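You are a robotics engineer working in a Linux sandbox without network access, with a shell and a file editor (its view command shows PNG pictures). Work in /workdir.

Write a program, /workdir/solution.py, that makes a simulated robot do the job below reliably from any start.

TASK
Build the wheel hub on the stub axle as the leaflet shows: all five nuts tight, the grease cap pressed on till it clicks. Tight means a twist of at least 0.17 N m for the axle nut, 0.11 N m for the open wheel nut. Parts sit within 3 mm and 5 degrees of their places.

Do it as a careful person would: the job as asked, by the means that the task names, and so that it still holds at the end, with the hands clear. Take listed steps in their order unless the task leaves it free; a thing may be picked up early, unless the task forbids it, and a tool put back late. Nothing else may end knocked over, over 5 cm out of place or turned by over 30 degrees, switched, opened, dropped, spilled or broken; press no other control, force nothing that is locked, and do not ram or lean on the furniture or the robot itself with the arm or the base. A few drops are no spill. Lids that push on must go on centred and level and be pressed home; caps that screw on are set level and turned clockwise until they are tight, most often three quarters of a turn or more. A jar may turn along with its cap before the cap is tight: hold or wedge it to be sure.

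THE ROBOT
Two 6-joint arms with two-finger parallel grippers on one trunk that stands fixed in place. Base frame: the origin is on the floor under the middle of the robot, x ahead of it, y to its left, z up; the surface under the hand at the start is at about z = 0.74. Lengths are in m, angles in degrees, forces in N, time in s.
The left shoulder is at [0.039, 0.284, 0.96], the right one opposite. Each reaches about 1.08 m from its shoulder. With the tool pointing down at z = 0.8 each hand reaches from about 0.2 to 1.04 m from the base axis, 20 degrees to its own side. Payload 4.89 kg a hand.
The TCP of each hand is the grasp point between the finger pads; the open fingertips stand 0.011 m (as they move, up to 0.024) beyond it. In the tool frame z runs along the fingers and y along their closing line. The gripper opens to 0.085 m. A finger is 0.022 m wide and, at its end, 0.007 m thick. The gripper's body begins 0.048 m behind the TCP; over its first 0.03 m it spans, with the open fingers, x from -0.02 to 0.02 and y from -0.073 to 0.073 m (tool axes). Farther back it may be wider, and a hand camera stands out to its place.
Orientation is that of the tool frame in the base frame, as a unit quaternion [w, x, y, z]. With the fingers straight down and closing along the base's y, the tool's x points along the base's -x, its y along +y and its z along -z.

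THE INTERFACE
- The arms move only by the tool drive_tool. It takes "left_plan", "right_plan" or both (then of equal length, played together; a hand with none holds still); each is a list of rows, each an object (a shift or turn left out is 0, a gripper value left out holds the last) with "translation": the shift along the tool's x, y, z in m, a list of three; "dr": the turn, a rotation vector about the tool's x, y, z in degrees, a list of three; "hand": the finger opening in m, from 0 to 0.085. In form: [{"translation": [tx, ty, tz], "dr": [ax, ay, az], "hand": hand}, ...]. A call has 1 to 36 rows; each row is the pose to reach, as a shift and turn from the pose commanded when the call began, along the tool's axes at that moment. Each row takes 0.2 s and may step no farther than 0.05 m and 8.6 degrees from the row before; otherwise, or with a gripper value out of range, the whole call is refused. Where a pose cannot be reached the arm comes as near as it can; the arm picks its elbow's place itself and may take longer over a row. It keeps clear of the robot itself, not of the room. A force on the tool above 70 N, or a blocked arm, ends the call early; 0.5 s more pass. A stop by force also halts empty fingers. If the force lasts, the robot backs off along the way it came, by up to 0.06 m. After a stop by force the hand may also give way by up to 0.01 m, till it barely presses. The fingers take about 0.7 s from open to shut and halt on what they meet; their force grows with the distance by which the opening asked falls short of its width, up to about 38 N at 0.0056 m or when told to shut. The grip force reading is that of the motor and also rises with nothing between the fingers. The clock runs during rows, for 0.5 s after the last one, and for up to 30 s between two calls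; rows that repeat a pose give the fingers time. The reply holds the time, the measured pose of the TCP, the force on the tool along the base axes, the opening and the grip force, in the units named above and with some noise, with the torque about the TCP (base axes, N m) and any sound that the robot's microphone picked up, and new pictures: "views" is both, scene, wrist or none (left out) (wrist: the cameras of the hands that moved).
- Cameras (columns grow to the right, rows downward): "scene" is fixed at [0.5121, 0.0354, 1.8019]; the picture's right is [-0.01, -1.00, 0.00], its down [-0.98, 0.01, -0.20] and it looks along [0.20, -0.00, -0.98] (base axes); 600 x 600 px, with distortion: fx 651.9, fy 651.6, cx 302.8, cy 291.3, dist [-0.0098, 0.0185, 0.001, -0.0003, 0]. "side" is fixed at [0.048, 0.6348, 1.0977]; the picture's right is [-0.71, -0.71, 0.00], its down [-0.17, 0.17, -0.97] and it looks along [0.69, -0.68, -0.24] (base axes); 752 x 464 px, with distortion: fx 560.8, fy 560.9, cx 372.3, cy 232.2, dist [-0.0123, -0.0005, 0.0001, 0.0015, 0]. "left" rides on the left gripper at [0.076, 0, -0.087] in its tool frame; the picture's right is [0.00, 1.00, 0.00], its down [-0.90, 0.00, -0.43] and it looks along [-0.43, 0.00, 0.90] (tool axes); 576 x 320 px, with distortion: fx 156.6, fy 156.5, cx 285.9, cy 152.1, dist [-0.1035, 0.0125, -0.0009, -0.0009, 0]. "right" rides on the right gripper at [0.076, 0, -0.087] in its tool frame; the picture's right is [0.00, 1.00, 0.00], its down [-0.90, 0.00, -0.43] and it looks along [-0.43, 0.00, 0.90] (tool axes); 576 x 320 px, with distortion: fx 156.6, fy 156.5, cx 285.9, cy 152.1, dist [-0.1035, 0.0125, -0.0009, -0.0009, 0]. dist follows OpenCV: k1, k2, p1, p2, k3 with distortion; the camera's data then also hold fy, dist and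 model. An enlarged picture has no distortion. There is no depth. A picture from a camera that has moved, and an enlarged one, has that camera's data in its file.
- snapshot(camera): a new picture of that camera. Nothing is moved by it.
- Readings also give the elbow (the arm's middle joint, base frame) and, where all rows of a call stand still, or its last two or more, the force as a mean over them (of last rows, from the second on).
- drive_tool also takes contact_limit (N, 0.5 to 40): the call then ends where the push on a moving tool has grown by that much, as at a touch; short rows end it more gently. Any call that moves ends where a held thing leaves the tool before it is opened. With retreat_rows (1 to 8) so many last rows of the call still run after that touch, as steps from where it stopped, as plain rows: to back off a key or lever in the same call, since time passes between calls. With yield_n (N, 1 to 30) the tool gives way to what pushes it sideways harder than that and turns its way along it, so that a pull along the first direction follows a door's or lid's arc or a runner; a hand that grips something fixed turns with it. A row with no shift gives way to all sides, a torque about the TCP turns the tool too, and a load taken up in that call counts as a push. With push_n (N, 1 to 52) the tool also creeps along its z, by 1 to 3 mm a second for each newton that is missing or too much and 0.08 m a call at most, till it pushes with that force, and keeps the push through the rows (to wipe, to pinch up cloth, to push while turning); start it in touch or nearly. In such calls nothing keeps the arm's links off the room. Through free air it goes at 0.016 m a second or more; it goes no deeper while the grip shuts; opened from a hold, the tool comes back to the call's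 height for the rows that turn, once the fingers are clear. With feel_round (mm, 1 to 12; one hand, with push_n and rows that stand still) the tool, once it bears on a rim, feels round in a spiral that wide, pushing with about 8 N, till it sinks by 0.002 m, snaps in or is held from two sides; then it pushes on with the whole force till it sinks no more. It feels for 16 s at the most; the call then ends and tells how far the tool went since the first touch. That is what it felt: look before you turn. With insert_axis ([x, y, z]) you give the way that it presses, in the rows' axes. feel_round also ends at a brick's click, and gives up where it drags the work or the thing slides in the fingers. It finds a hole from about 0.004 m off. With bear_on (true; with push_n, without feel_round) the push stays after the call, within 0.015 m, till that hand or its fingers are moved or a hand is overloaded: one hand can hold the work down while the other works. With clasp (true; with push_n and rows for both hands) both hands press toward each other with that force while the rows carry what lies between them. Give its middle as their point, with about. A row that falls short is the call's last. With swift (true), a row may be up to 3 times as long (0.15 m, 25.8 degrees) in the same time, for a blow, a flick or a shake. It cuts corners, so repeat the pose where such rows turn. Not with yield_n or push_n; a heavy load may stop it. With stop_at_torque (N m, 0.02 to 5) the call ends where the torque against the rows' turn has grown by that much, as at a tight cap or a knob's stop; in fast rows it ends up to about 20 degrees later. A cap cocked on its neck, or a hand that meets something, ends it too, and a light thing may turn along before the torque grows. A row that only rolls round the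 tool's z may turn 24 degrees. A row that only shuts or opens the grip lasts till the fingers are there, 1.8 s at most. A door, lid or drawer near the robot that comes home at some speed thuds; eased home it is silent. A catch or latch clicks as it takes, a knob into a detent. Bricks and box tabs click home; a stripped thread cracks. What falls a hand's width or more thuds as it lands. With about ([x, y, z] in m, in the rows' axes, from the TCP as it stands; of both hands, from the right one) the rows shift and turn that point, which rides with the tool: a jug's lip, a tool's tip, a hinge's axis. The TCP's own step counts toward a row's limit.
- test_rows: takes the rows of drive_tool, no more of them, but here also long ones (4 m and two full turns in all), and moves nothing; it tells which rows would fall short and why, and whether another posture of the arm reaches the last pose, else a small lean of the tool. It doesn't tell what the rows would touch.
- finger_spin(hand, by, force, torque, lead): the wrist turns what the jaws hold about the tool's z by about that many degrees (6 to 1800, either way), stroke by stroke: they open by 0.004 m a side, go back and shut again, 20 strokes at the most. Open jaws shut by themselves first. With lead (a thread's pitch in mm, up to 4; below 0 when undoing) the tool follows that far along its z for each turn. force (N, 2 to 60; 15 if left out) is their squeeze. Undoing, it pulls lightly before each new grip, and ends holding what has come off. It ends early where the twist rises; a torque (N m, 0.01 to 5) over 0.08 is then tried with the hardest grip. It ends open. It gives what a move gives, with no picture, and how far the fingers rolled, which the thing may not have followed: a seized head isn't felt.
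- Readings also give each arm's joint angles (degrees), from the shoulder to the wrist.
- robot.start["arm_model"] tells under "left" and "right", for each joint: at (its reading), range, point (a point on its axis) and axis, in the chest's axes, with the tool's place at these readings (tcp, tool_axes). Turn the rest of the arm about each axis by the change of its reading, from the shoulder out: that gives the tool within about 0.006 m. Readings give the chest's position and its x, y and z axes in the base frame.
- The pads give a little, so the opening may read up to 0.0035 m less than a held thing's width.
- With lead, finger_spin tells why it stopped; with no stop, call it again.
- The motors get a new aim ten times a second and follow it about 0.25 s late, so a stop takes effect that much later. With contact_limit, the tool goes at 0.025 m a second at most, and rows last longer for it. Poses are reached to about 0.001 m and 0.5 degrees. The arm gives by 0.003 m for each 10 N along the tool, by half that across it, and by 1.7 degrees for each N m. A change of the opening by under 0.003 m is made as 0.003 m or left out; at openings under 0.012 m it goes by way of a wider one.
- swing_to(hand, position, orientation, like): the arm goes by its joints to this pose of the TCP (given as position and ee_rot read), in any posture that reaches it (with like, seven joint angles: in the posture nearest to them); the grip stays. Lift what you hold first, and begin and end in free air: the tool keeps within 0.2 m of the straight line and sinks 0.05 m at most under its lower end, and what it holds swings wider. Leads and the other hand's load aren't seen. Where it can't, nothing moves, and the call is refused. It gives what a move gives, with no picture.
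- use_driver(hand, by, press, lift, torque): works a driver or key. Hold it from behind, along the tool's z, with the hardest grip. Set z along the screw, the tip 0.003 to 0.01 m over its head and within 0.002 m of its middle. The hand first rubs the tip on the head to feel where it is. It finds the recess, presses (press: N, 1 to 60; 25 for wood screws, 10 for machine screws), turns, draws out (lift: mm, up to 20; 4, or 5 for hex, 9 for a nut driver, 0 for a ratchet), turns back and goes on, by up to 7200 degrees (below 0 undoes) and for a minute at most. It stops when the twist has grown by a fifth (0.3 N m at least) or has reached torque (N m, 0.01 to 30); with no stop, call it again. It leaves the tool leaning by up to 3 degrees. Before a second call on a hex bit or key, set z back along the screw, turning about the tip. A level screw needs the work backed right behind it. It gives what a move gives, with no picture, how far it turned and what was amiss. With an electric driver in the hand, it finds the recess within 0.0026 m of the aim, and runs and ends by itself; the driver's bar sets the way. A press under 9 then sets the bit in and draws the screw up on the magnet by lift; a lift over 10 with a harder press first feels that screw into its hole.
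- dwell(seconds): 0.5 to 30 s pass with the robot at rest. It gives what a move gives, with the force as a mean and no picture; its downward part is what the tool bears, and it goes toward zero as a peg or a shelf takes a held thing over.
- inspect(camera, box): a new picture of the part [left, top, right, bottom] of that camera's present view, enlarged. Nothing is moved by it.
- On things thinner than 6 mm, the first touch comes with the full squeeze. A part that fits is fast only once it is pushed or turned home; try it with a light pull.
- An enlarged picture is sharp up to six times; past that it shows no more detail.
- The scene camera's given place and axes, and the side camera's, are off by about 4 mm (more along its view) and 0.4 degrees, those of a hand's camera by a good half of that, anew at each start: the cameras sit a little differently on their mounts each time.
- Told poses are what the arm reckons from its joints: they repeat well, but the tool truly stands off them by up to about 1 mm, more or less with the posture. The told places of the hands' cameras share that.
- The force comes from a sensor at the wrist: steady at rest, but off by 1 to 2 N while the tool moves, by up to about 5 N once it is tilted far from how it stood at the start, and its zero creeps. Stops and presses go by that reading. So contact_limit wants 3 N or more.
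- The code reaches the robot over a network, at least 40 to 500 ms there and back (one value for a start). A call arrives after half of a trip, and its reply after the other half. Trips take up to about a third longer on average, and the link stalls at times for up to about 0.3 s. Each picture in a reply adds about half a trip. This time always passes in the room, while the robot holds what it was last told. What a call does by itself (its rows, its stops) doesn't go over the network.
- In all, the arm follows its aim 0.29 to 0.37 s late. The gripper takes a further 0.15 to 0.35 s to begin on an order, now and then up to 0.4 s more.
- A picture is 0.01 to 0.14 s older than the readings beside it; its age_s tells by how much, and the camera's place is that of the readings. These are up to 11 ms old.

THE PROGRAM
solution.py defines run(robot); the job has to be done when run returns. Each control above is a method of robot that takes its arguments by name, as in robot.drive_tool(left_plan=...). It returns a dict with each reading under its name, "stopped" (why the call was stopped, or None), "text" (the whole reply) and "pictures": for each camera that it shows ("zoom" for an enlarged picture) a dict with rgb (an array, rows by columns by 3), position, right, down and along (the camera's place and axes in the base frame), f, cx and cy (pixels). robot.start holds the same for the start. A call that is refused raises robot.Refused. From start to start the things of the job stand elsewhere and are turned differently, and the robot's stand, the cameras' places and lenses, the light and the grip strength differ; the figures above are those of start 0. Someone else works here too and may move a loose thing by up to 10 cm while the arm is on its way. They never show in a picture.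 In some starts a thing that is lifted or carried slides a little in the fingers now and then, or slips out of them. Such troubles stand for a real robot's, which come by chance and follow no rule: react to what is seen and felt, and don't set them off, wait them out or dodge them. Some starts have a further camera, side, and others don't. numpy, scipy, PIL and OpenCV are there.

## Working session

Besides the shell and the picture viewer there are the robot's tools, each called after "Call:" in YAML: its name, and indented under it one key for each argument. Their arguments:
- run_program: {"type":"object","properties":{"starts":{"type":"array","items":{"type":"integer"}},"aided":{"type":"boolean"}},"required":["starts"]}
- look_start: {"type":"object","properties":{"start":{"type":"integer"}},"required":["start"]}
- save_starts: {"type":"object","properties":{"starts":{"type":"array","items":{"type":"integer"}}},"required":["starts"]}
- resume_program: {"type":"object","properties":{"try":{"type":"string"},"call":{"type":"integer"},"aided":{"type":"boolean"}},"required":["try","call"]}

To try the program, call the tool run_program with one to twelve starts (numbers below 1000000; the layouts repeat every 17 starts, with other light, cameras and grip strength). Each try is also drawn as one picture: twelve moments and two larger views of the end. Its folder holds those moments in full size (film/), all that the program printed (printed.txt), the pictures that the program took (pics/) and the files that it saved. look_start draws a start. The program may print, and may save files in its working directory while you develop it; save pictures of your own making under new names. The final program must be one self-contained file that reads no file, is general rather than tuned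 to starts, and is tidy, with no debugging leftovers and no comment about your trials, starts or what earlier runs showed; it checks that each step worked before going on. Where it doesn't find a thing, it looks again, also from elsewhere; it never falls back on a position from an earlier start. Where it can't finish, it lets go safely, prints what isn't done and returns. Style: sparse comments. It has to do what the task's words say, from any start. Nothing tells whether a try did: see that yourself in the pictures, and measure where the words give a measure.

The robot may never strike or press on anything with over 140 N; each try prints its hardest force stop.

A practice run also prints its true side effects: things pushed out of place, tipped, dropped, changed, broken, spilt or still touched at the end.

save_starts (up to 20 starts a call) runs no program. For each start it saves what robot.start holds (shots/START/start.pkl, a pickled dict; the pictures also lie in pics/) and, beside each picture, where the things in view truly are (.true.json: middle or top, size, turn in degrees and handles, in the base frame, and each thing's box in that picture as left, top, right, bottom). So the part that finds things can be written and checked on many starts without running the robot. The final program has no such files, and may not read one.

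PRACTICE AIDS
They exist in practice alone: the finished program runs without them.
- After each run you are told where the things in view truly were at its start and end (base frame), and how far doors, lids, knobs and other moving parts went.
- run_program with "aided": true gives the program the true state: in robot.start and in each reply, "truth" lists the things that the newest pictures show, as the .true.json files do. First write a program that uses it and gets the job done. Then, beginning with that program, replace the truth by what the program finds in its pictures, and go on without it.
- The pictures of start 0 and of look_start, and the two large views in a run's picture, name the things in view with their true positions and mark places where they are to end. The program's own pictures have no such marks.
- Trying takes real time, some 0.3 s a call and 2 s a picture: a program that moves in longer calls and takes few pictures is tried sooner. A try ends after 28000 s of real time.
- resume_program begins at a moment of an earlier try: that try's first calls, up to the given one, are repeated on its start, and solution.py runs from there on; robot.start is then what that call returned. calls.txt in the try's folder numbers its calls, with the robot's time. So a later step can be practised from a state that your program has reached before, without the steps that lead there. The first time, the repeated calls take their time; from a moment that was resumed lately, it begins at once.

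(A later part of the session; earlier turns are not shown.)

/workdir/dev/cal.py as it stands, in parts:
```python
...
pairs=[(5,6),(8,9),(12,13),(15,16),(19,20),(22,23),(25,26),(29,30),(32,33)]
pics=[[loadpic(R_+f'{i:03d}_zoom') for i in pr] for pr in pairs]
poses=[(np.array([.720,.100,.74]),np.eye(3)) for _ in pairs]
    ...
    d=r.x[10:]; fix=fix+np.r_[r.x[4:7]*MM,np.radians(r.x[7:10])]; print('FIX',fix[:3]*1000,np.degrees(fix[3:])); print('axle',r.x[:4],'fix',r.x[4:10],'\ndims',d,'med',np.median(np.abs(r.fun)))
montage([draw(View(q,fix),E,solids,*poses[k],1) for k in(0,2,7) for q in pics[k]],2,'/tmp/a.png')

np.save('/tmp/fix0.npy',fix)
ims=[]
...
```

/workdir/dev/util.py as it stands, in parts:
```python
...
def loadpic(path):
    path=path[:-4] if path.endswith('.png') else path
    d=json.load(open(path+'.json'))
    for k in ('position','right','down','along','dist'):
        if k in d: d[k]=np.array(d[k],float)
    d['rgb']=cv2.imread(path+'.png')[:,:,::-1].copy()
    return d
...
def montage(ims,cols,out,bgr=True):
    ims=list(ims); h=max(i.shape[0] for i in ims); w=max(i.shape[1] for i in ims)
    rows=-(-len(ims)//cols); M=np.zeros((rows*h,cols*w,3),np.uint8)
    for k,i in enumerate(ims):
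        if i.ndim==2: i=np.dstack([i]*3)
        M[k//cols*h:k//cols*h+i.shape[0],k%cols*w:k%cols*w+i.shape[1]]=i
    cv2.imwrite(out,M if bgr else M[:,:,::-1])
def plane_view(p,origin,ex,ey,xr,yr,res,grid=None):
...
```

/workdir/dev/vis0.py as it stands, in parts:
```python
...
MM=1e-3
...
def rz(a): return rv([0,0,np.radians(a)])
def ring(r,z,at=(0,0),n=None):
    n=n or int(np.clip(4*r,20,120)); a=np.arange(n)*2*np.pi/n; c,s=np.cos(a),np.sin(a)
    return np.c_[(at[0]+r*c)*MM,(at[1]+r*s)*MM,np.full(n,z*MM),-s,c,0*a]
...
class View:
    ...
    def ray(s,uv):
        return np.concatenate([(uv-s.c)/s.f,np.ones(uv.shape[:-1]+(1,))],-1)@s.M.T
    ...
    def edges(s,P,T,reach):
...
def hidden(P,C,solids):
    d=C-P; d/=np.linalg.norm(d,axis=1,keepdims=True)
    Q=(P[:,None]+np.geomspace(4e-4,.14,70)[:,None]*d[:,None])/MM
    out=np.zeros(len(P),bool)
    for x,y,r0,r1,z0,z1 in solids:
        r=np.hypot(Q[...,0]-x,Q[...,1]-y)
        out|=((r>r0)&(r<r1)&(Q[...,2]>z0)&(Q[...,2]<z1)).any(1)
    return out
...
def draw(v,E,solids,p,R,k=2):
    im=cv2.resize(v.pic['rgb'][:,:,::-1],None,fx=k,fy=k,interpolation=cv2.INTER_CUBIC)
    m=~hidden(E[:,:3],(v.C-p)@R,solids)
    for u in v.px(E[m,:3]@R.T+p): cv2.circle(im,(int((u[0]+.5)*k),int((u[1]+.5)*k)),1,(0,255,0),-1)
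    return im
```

View /tmp/b.png

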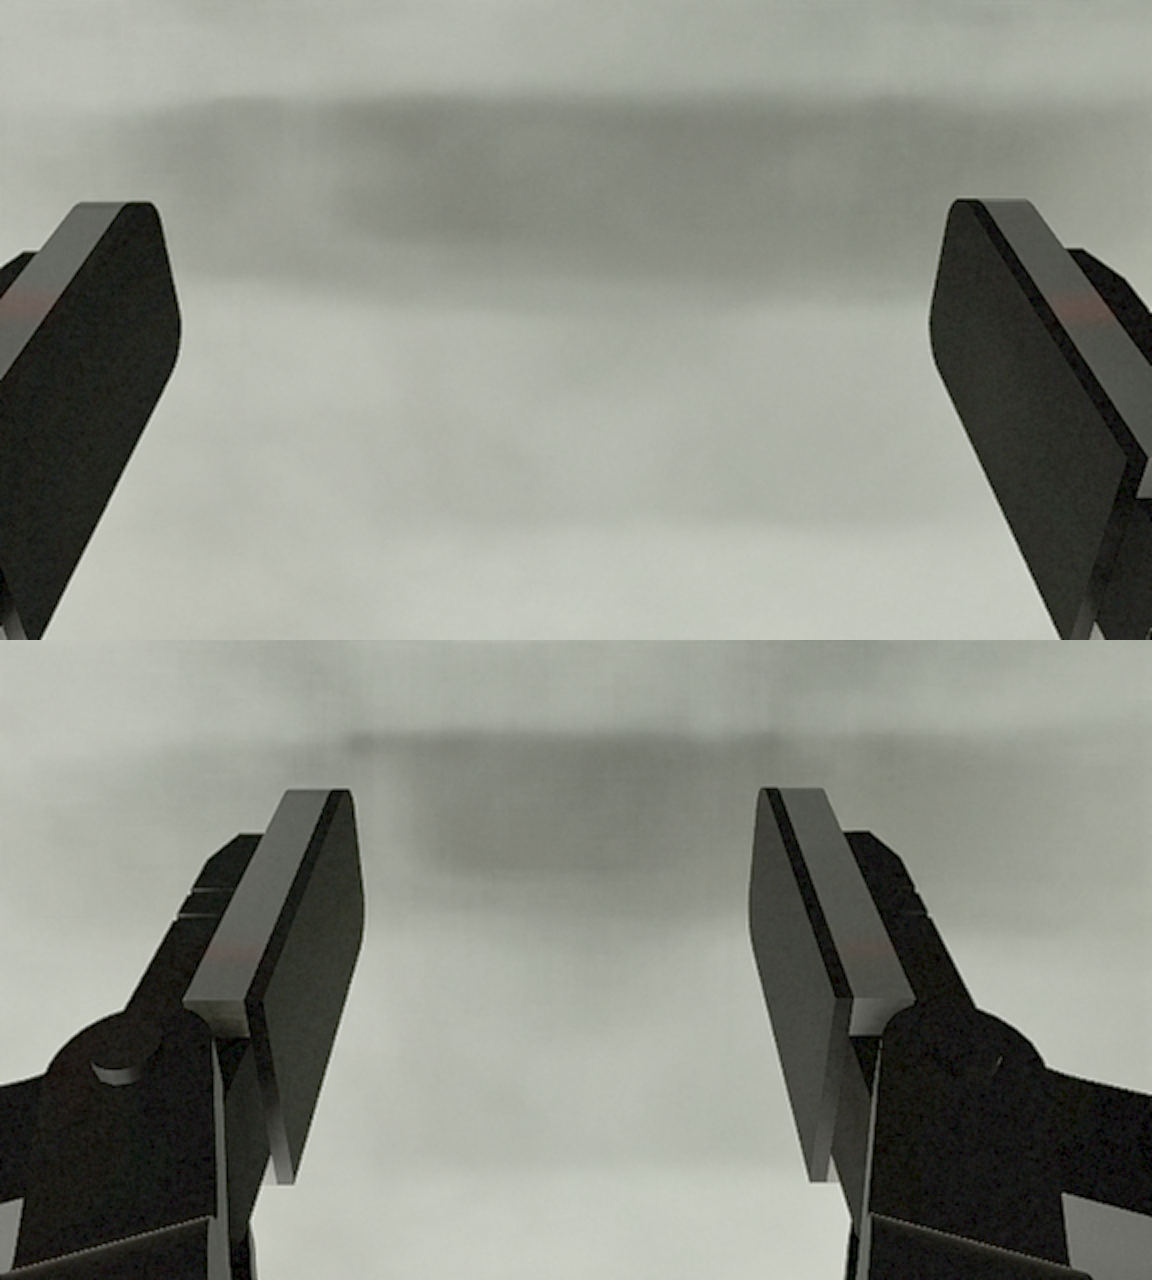

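```bash
cd /workdir; python3 - <<'E'
import sys,re; sys.path.insert(0,'dev')
from util import *
from vis0 import *
np.set_printoptions(suppress=True,precision=2,linewidth=170)
for i in range(0,17,2):
    d=pickle.load(open(f'shots/{i}/start.pkl','rb')); o=[]
    for h in ('left','right'):
        q=d[h+'_ee_rot']; R=Rot.from_quat(q[1:]+q[:1]).as_matrix(); c=d['pictures'][h]
        M=R.T@np.array([c['right'],c['down'],c['along']]).T
        M0=np.array([[0,1,0],[-.9023,0,-.431],[-.431,0,.9023]]).T
        R2=np.array(d['arm_model'][h]['tool_axes']).T
        M2=R2.T@np.array([c['right'],c['down'],c['along']]).T
        o+=[R.T@(c['position']-d[h+'_position'])*1000,Rot.from_matrix(M@M0.T).as_rotvec(degrees=True),Rot.from_matrix(M2@M0.T).as_rotvec(degrees=True)]
    print(i,*o)
R_='runs/004_start0/pics/'
L=[l for l in open('runs/004_start0/printed.txt') if ' move ' in l]
for l,i in zip(L[2:11],(5,8,12,15,19,22,25,29,32)):
    p=np.array(re.search(r'-> \[(.*?)\]',l).group(1).split(),float)
    for k in (0,1):
        c=loadpic(R_+f'{i+k:03d}_zoom'); M=np.array([c['right'],c['down'],c['along']]).T; R=M@M0.T
        print(R.T@(c['position']-p)*1000,Rot.from_matrix(R@np.diag([-1,1,-1])).as_euler('zyx',degrees=True),end='   ')
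    print()
E
```

```text
0 [ 75.6   1.  -87.2] [ 0.02 -0.04  0.08] [ 0.02 -0.    0.05] [ 75.5   0.2 -86.2] [0.03 0.03 0.08] [0.02 0.   0.06]
2 [ 75.7  -0.9 -87.2] [ 0.03 -0.05  0.06] [ 0.01 -0.03  0.06] [ 75.67  -0.32 -86.15] [-0.04 -0.07  0.  ] [ 0.01 -0.03  0.05]
4 [ 75.7   -1.05 -87.3 ] [0.04 0.11 0.11] [0.03 0.11 0.06] [ 75.63  -0.37 -85.75] [0.03 0.1  0.1 ] [0.03 0.11 0.08]
6 [ 76.03   0.55 -87.05] [ 0.01  0.04 -0.03] [-0.01  0.05 -0.02] [ 76.    0.2 -86.5] [0.02 0.06 0.01] [-0.01  0.05 -0.02]
8 [ 76.3   -0.63 -87.1 ] [ 0.02 -0.07  0.11] [-0.04 -0.05  0.11] [ 76.1   -0.05 -86.3 ] [-0.01 -0.02  0.14] [-0.02 -0.04  0.1 ]
10 [ 75.9   0.8 -87.3] [-0.02 -0.01  0.03] [-0.03  0.    0.01] [ 75.5    0.13 -86.7 ] [-0.07  0.04  0.04] [-0.03  0.02  0.02]
12 [ 76.53  -0.2  -87.45] [-0.01  0.13 -0.02] [-0.03  0.07  0.02] [ 76.1   0.  -85.9] [-0.03  0.08  0.07] [-0.01  0.07  0.04]
14 [ 76.23  -0.8  -87.25] [-0.04  0.12 -0.04] [-0.03  0.06 -0.03] [ 75.7  -0.1 -86.2] [-0.04  0.08  0.  ] [-0.05  0.06 -0.01]
16 [ 74.9  -0.3 -87.1] [-0.03  0.12 -0.09] [-0.04  0.11 -0.08] [ 75.5  -0.1 -86.4] [-0.07  0.14 -0.07] [-0.05  0.12 -0.08]
[ 75.88   0.46 -87.11] [-0.06 -0.01 -0.03]   [ 75.87   0.46 -87.11] [-0.06 -0.01 -0.03]   
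[ 76.49  -0.29 -86.91] [-99.97   0.03  -0.01]   [ 76.49  -0.28 -86.91] [-99.96   0.03  -0.01]   
[ 76.26  -0.56 -86.95] [-159.78   -0.17   -0.14]   [ 76.26  -0.54 -86.95] [-159.77   -0.17   -0.14]   
[ 76.23   0.42 -87.03] [-50.3   -0.22   0.15]   [ 76.23   0.41 -87.03] [-50.31  -0.22   0.15]   
[ 75.06   0.37 -87.1 ] [49.82  0.01 -0.07]   [ 75.07   0.36 -87.1 ] [49.81  0.01 -0.08]   
[ 75.13  -0.16 -86.94] [99.92 -0.   -0.12]   [ 75.13  -0.19 -86.94] [99.91 -0.01 -0.12]   
[ 75.18  -0.56 -87.13] [99.89 -0.04 -0.12]   [ 75.16  -0.47 -87.14] [99.89 -0.04 -0.11]   
[ 75.48   0.6  -87.31] [ 0.23 -0.01 -0.07]   [ 75.48   0.61 -87.31] [ 0.24 -0.01 -0.07]   
[ 76.27  -0.46 -87.11] [-100.38    0.07    0.  ]   [ 76.27  -0.44 -87.11] [-100.37    0.07    0.  ]   
```

```bash
cd /workdir; cat > dev/fing.py <<'E'
import sys,re; sys.path.insert(0,'dev')
from util import *
from vis0 import *
np.set_printoptions(suppress=True,precision=2,linewidth=170)
R_='runs/004_start0/pics/'; fix=np.load('/tmp/fix0.npy')
M0=np.array([[0,1,0],[-.9023,0,-.431],[-.431,0,.9023]]).T
def line(a,b,n):
    a,b=np.array(a,float),np.array(b,float)
    return np.c_[np.linspace(a,b,n)*MM,np.tile((b-a)/np.linalg.norm(b-a),(n,1))]
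def fingers(d):
    w,tip,xf,xn,th,dz=d; E=[]
    for s in(-1,1):
        y=s*w/2
        E+=[line((-5,y,tip),(5,y,tip),10),line((xf,y,tip-7),(xf,y,tip-33),20),line((xn,y+s*th,tip-5),(xn,y+s*th,tip-30),20),line((10,y+s*2,tip-dz),(10,y+s*6,tip-dz),8)]
    return np.vstack(E)
ims=[]
for i,w,tip in((50,85.3,11),(56,60.4,18.9),(61,47.2,21.4),(67,28.4,23.7),(72,19.2,24.2)):
    pic=loadpic(R_+f'{i:03d}_zoom'); v=View(pic,fix)
    R=np.array([pic['right'],pic['down'],pic['along']]).T@M0.T; p=pic['position']-R@[.0757,0,-.0871]
    d=np.array([w,tip,-11,11,7.5,1.5])
    if i==50: im0=draw(v,fingers(d),[],p,R)
    for reach in(14,8,4,3):
        E=fingers(d); N,ok,off=v.edges(E[:,:3]@R.T+p,E[:,3:]@R.T,reach)
        def res(x):
            P=(fingers(x[1:])[:,:3]+[0,x[0]*MM,0])@R.T+p
            return (((P-v.C)*N).sum(1)*v.f/.12)[ok]
        r=least_squares(res,np.r_[0,d],loss='soft_l1',f_scale=.4); d=r.x[1:]
    print(w,tip,r.x,np.median(np.abs(r.fun)))
    if i in(50,61): ims.append(draw(v,fingers(d),[],p,R))
montage([im0]+ims,2,'/tmp/a.png')
E
python3 dev/fing.py
```

```text
85.3 11 [  0.    11.55 -69.32  58.73  61.82   0.85 -77.15] nan
60.4 18.9 [  0.     8.01 -80.72  58.23  67.04   0.06 -83.4 ] nan
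47.2 21.4 [  0.     6.4  -69.43  58.6   62.35   0.9  -86.25] 3.0693527648429112e-06
28.4 23.7 [   0.     99.3   -49.2   122.57  120.03 -124.86  -76.83] nan
19.2 24.2 [      0.      -186.31 -115338.72 -245071.46   51050.57   33059.73 -115359.73] nan
numpy/_core/fromnumeric.py:3860: RuntimeWarning: Mean of empty slice.
  return _methods._mean(a, axis=axis, dtype=dtype,
numpy/_core/_methods.py:144: RuntimeWarning: invalid value encountered in scalar divide
  ret = ret.dtype.type(ret / rcount)
```

View /tmp/a.png

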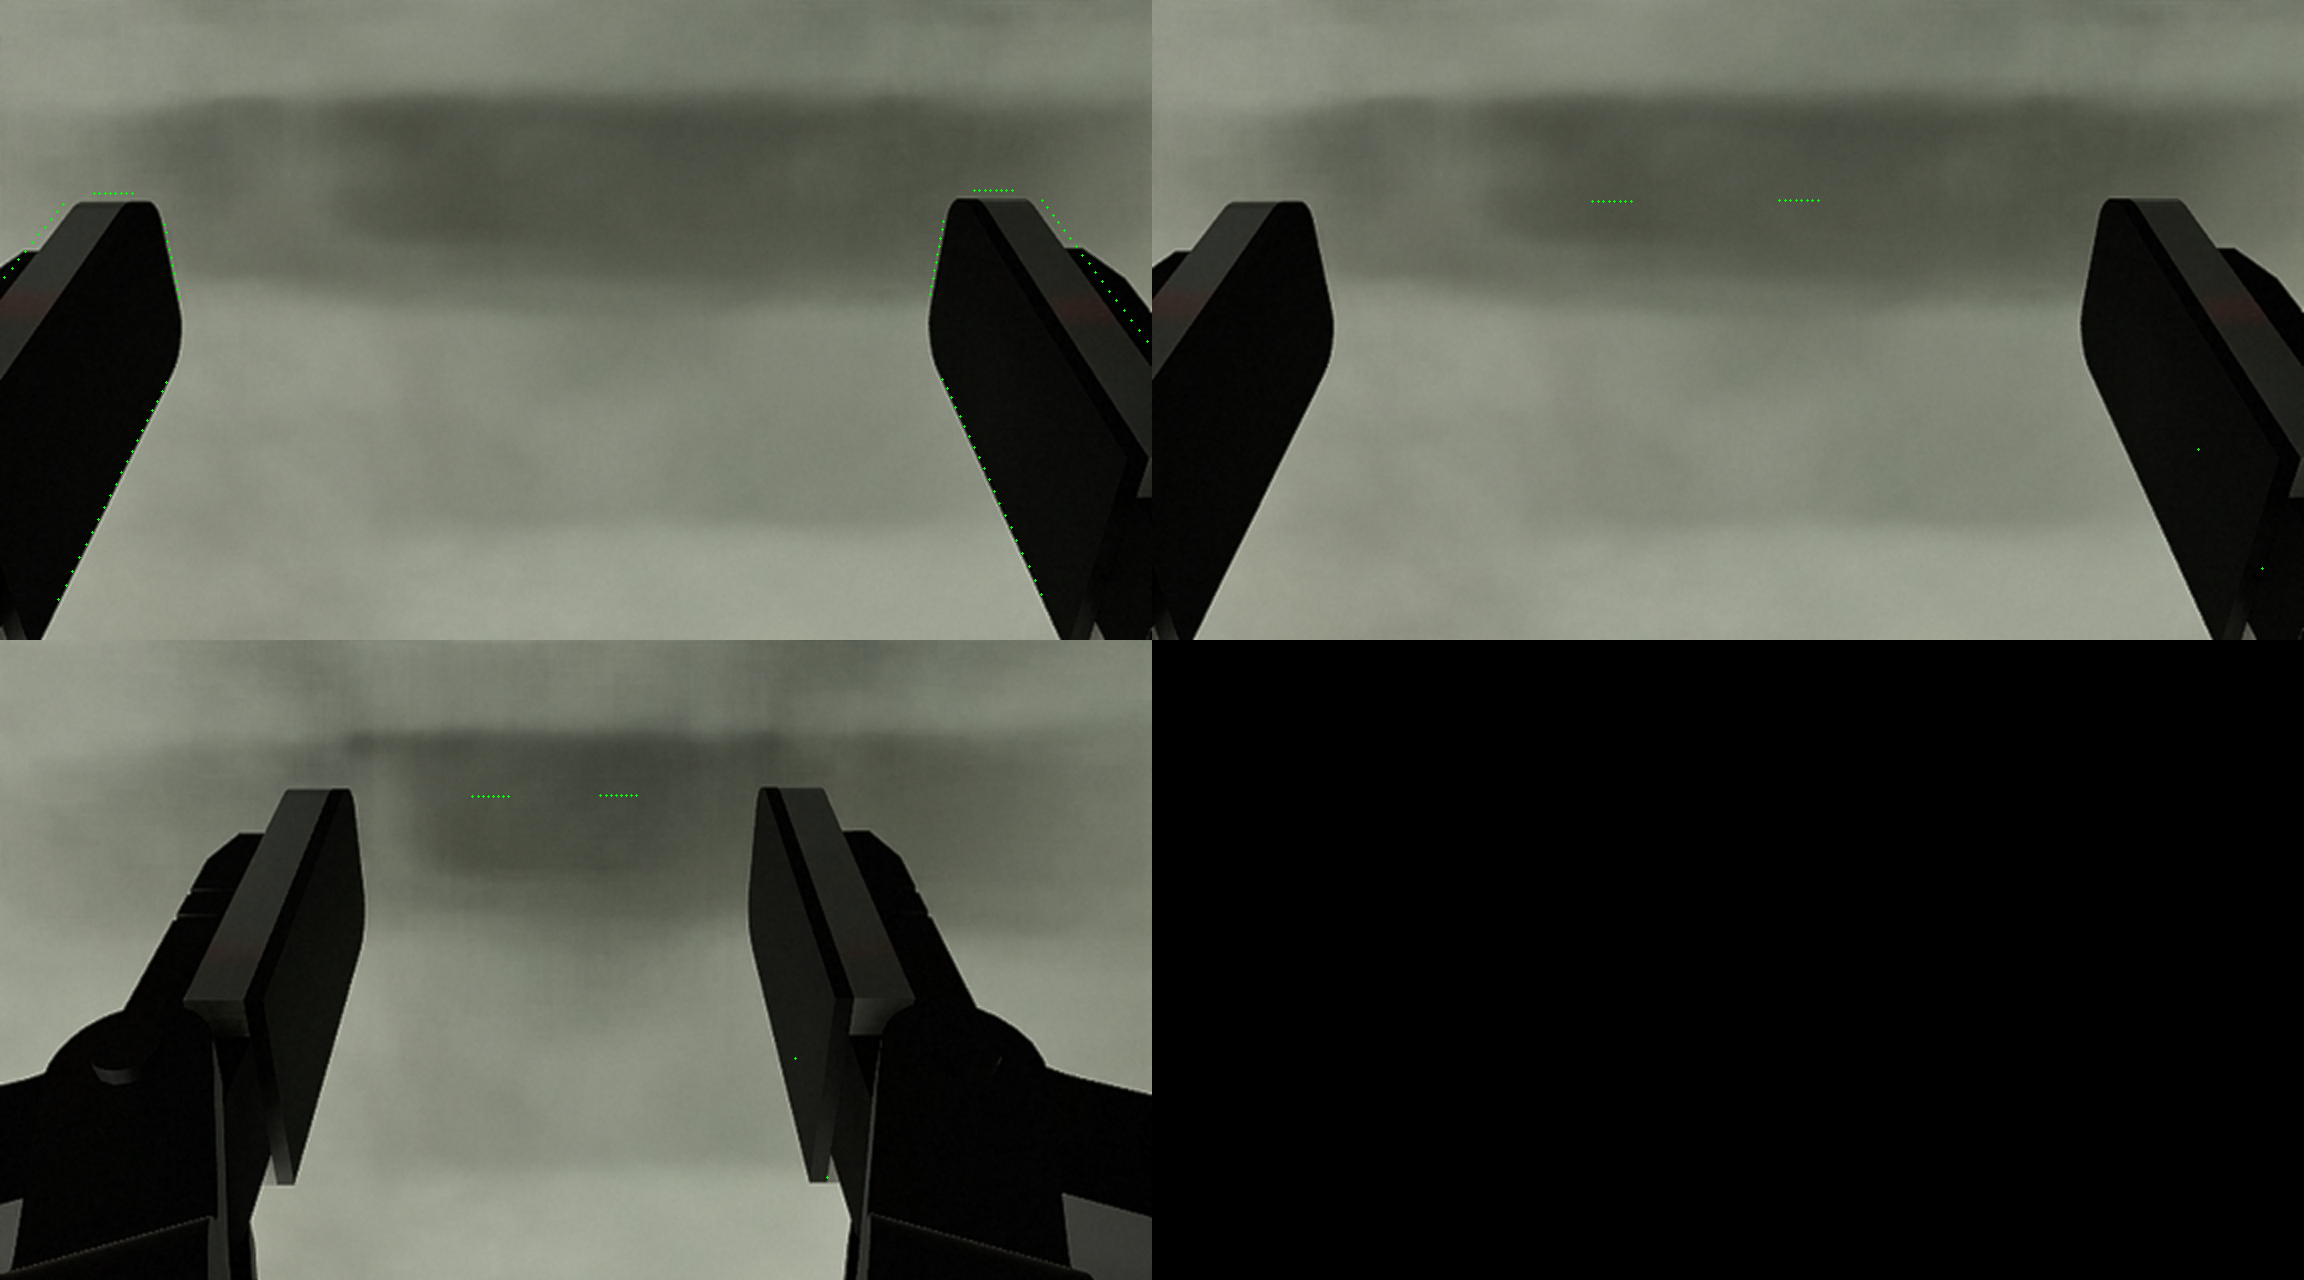

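```bash
cd /workdir; python3 - <<'E'
s=open('dev/fing.py').read()
s=s.replace("return (((P-v.C)*N).sum(1)*v.f/.12)[ok]","return np.r_[(((P-v.C)*N).sum(1)*v.f/.12)[ok],(x[1]-w)*100,(x[4]-11)*100]")
s=s.replace("d=np.array([w,tip,-11,11,7.5,1.5])","d=np.array([w,tip,-11,11,6.7,2.5])").replace("line((xn,y+s*th,tip-5),(xn,y+s*th,tip-30),20)","line((xn,y+s*th,tip-5),(xn,y+s*th,tip-12),10)")
open('dev/fing.py','w').write(s)
E
python3 dev/fing.py
python3 - <<'E'
import sys; sys.path.insert(0,'dev')
from util import *
from vis0 import *
fix=np.load('/tmp/fix0.npy')
def fixed(f):
    p=loadpic(f); v=View(p,fix); p['position']=v.C; p['right'],p['down'],p['along']=v.M.T; return p
R='runs/003_start0/pics/'
ims=[]
for f,c,z in[('016',(.732,-.076),.759),('021',(.764,-.02),.754),('025',(.641,-.058),.762),('030',(.645,-.131),.754),('035',(.675,-.215),.760),('040',(.857,-.003),.772)]:
    k=.034 if f=='040' else .026
    ims.append(plane_view(fixed(R+f+'_zoom'),[*c,z],[1,0,0],[0,1,0],(-k,k),(-k,k),k/260,.005))
ims=[(255*(im/255.)**.7).astype(np.uint8) for im in ims]
montage(ims,3,'/tmp/a.png')
E
```

```text
85.3 11 [ -0.01  85.3   10.44 -11.28  11.     6.26   2.61] 0.059180964878834605
60.4 18.9 [ -0.01  60.4   18.47 -11.3   11.     6.33   2.68] 0.039808487479994215
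47.2 21.4 [ -0.    47.2   20.64 -10.95  11.     6.48   2.24] 0.03649972023526321
28.4 23.7 [  0.    28.4   23.22 -11.2   11.     6.45   2.58] 0.05318796929771792
19.2 24.2 [ -0.    19.2   22.73 -10.38  11.     6.58   1.74] 0.0318215366144569
```

View /tmp/a.png

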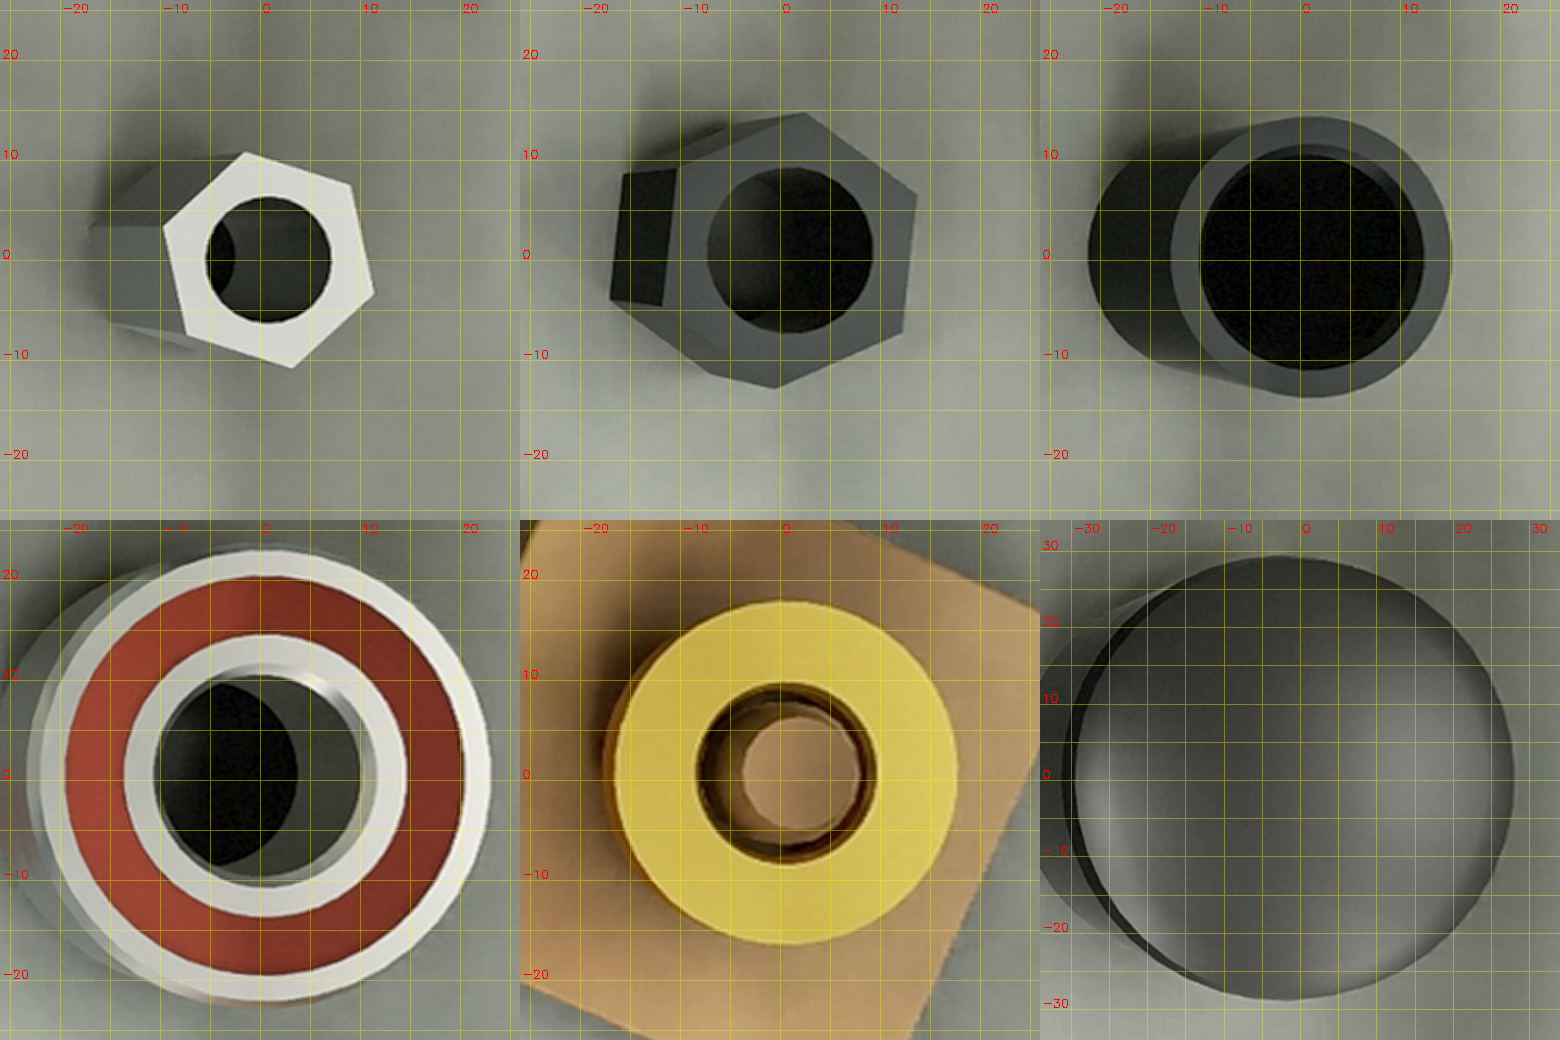

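```bash
cd /workdir; cat > dev/dims.py <<'E'
import sys; sys.path.insert(0,'dev')
from util import *
from vis0 import *
np.set_printoptions(suppress=True,precision=2,linewidth=170)
fix=np.load('/tmp/fix0.npy')
def dims(files,model,d,solids,p,yaw,fixed,reaches=(8,5,3,3)):
    vs=[View(loadpic(f),fix) for f in files]; d=np.array(d,float); d0=d.copy(); x=np.r_[p*1000,yaw,d]
    for reach in reaches:
        E=model(x[4:]); R=rz(x[3]); p=x[:3]*MM; obs=[]
        for v in vs:
            m=~hidden(E[:,:3],(v.C-p)@R,solids); N,ok,_=v.edges(E[:,:3]@R.T+p,E[:,3:]@R.T,reach); obs.append((v,N,m&ok))
        def res(y):
            P=model(y[4:])[:,:3]@rz(y[3]).T+y[:3]*MM
            return np.concatenate([(((P-v.C)*N).sum(1)*v.f/np.linalg.norm(P-v.C,axis=1))[m] for v,N,m in obs]+[(y[4:]-d0)[fixed]*100,(y[4:]-d0)*.3,[(y[3]-yaw)*.1]])
        r=least_squares(res,x,loss='cauchy',f_scale=.2*reach); x=r.x
    print(x[:4],x[4:],np.median(np.abs(r.fun)))
    return [draw(v,model(x[4:]),solids,x[:3]*MM,rz(x[3]),1) for v in vs]
def hub(d):
    return np.vstack([ring(d[0],d[1],n=120),ring(d[2],d[3],n=80),ring(d[4],d[3],n=80),ring(d[5],d[6],n=80),ring(d[5],d[1],n=80),ring(d[7],d[8],n=80),ring(d[12],d[13],n=80)]+[ring(d[9],d[10],d[11]*np.array(a),n=16) for a in((1,0),(0,1),(-1,0),(0,-1))])
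if __name__=='__main__':
    R4='runs/004_start0/pics/%03d_zoom'; R3='runs/003_start0/pics/%03d_zoom'
    v=View(loadpic(R4%37),fix); 
    for u in [(806-576,396-320),(958-576,445-320),(902-576,564-320),(777-576,534-320)]:
        d=v.ray(np.array(u,float)); q=v.C+d*(0.785-v.C[2])/d[2]; q=(q[:2]-[.6595,.3415])*1000; print(np.hypot(*q),np.degrees(np.arctan2(q[1],q[0])))
    ims=dims([R4%i for i in(37,38,41,42,44,45)],hub,[84,22,26.7,52,24.7,29,44,19.5,37,4.5,45,70,23.6,51],[(0,0,24,26.3,0,51.5),(0,0,24,28.6,0,43.5),(0,0,20,28.6,0,36.5)],np.array([.6595,.3415,.74]),-17,[3])
    def cap(d): return np.vstack([ring(d[0],d[1],n=80),ring(d[2],d[3],n=80),ring(d[2],0,n=80)])
    ims+=dims([R3%40],cap,[28.8,28.5,30,26],[(0,0,0,29.5,0,25.7),(0,0,0,28,0,28)],np.array([.8575,-.0025,.74]),0,[2])
    montage(ims,3,'/tmp/a.png')
E
python3 dev/dims.py
```

```text
69.1214837970777 -153.80699546659028
70.35488538559908 117.92455417457361
69.23013048160142 28.096335862240295
69.35238428208487 -62.23587074324693
[659.64 341.78 738.56 -16.38] [84.2  24.7  26.16 52.   24.17 28.87 46.01 18.83 38.15  3.19 47.46 67.55 24.14 52.12] 0.3942227414663419
[856.7   -2.78 741.64  -0.02] [28.9  29.51 30.   27.4 ] 0.17620647159571454
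```

View /tmp/a.png

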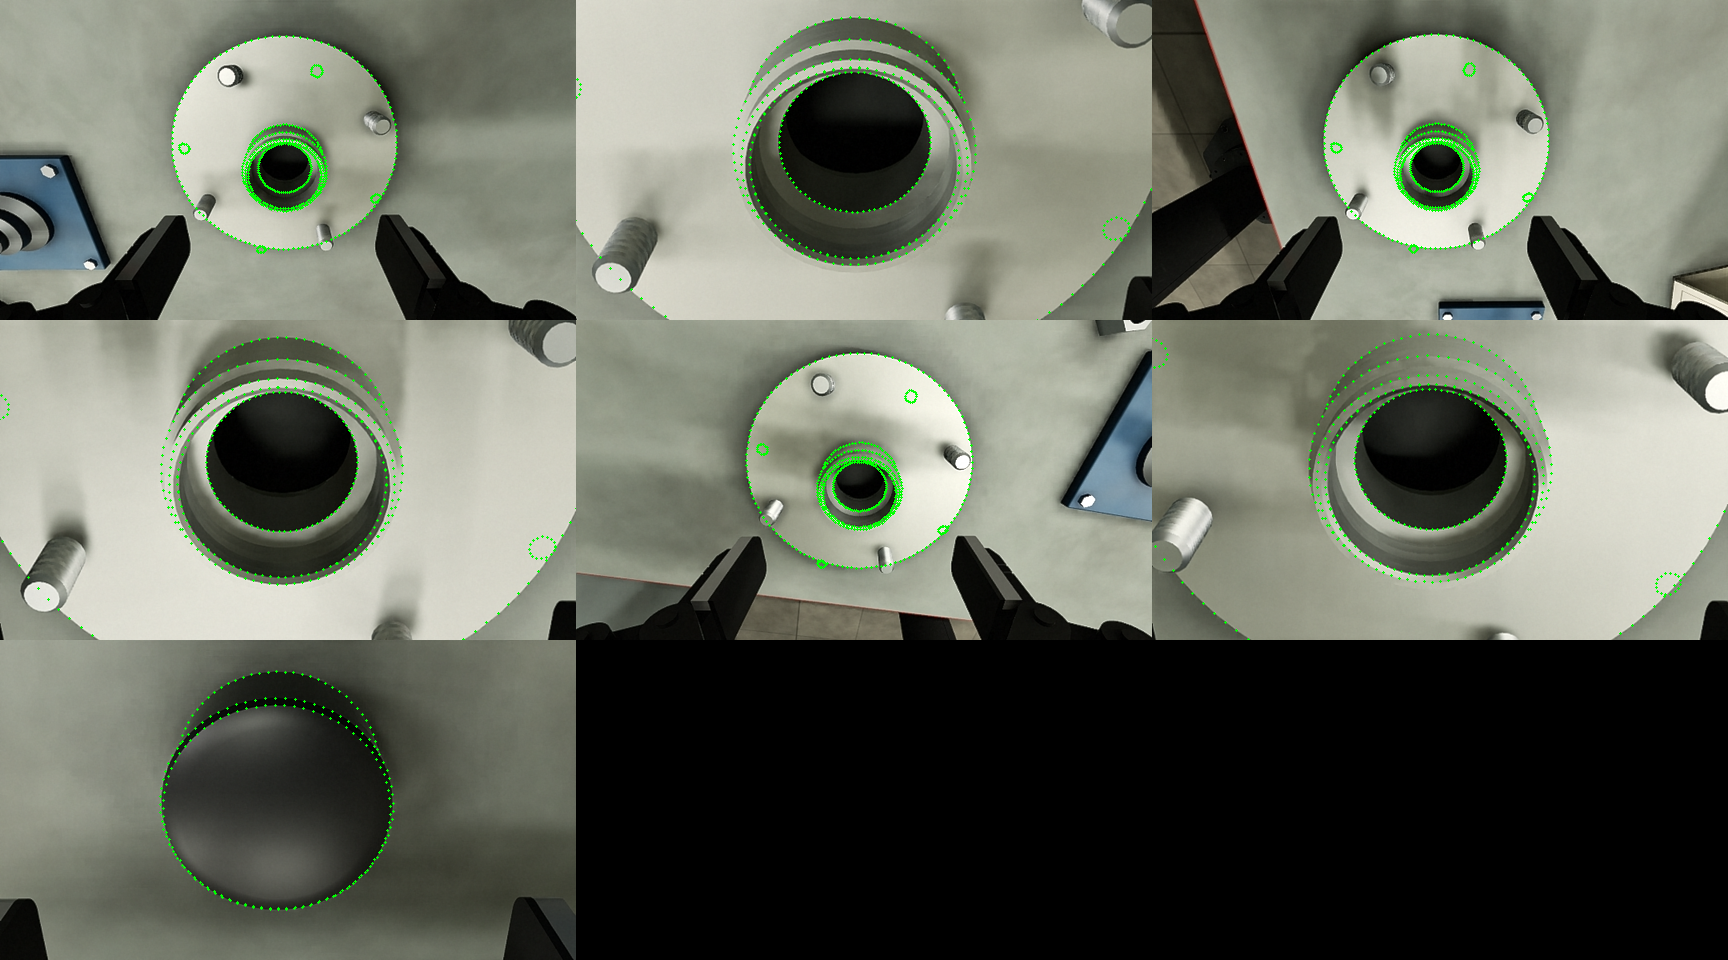

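```bash
cd /workdir; python3 - <<'E'
import sys; sys.path.insert(0,'dev')
from dims import *
R4='runs/004_start0/pics/%03d_zoom'
ims=dims([R4%i for i in(37,38,41,42,44,45)],hub,[84,23,26.7,52,24.8,29,44.5,18.8,37,4.4,45,69.5,23.75,51],[(0,0,24.9,26.3,0,51.5),(0,0,24,28.6,0,43.5),(0,0,20,28.6,0,36.5)],np.array([.6596,.3418,.74]),28,[3],(4,3,2,2))
p=loadpic(R4%38); v=View(p,fix); p['position']=v.C; p['right'],p['down'],p['along']=v.M.T
a=plane_view(p,[.6596,.3418,.792],[1,0,0],[0,1,0],(-.035,.035),(-.035,.035),.00011,.005)
montage([cv2.resize(ims[1][:,130:450],(636,636)),cv2.resize(ims[0][:,130:450],(636,636)),a],3,'/tmp/a.png')
E
```

```text
[659.61 341.77 741.    27.55] [84.19 22.28 26.73 52.   24.75 28.91 43.89 18.84 35.69  4.44 44.76 69.94 23.56 50.75] 0.2391557696435304
```

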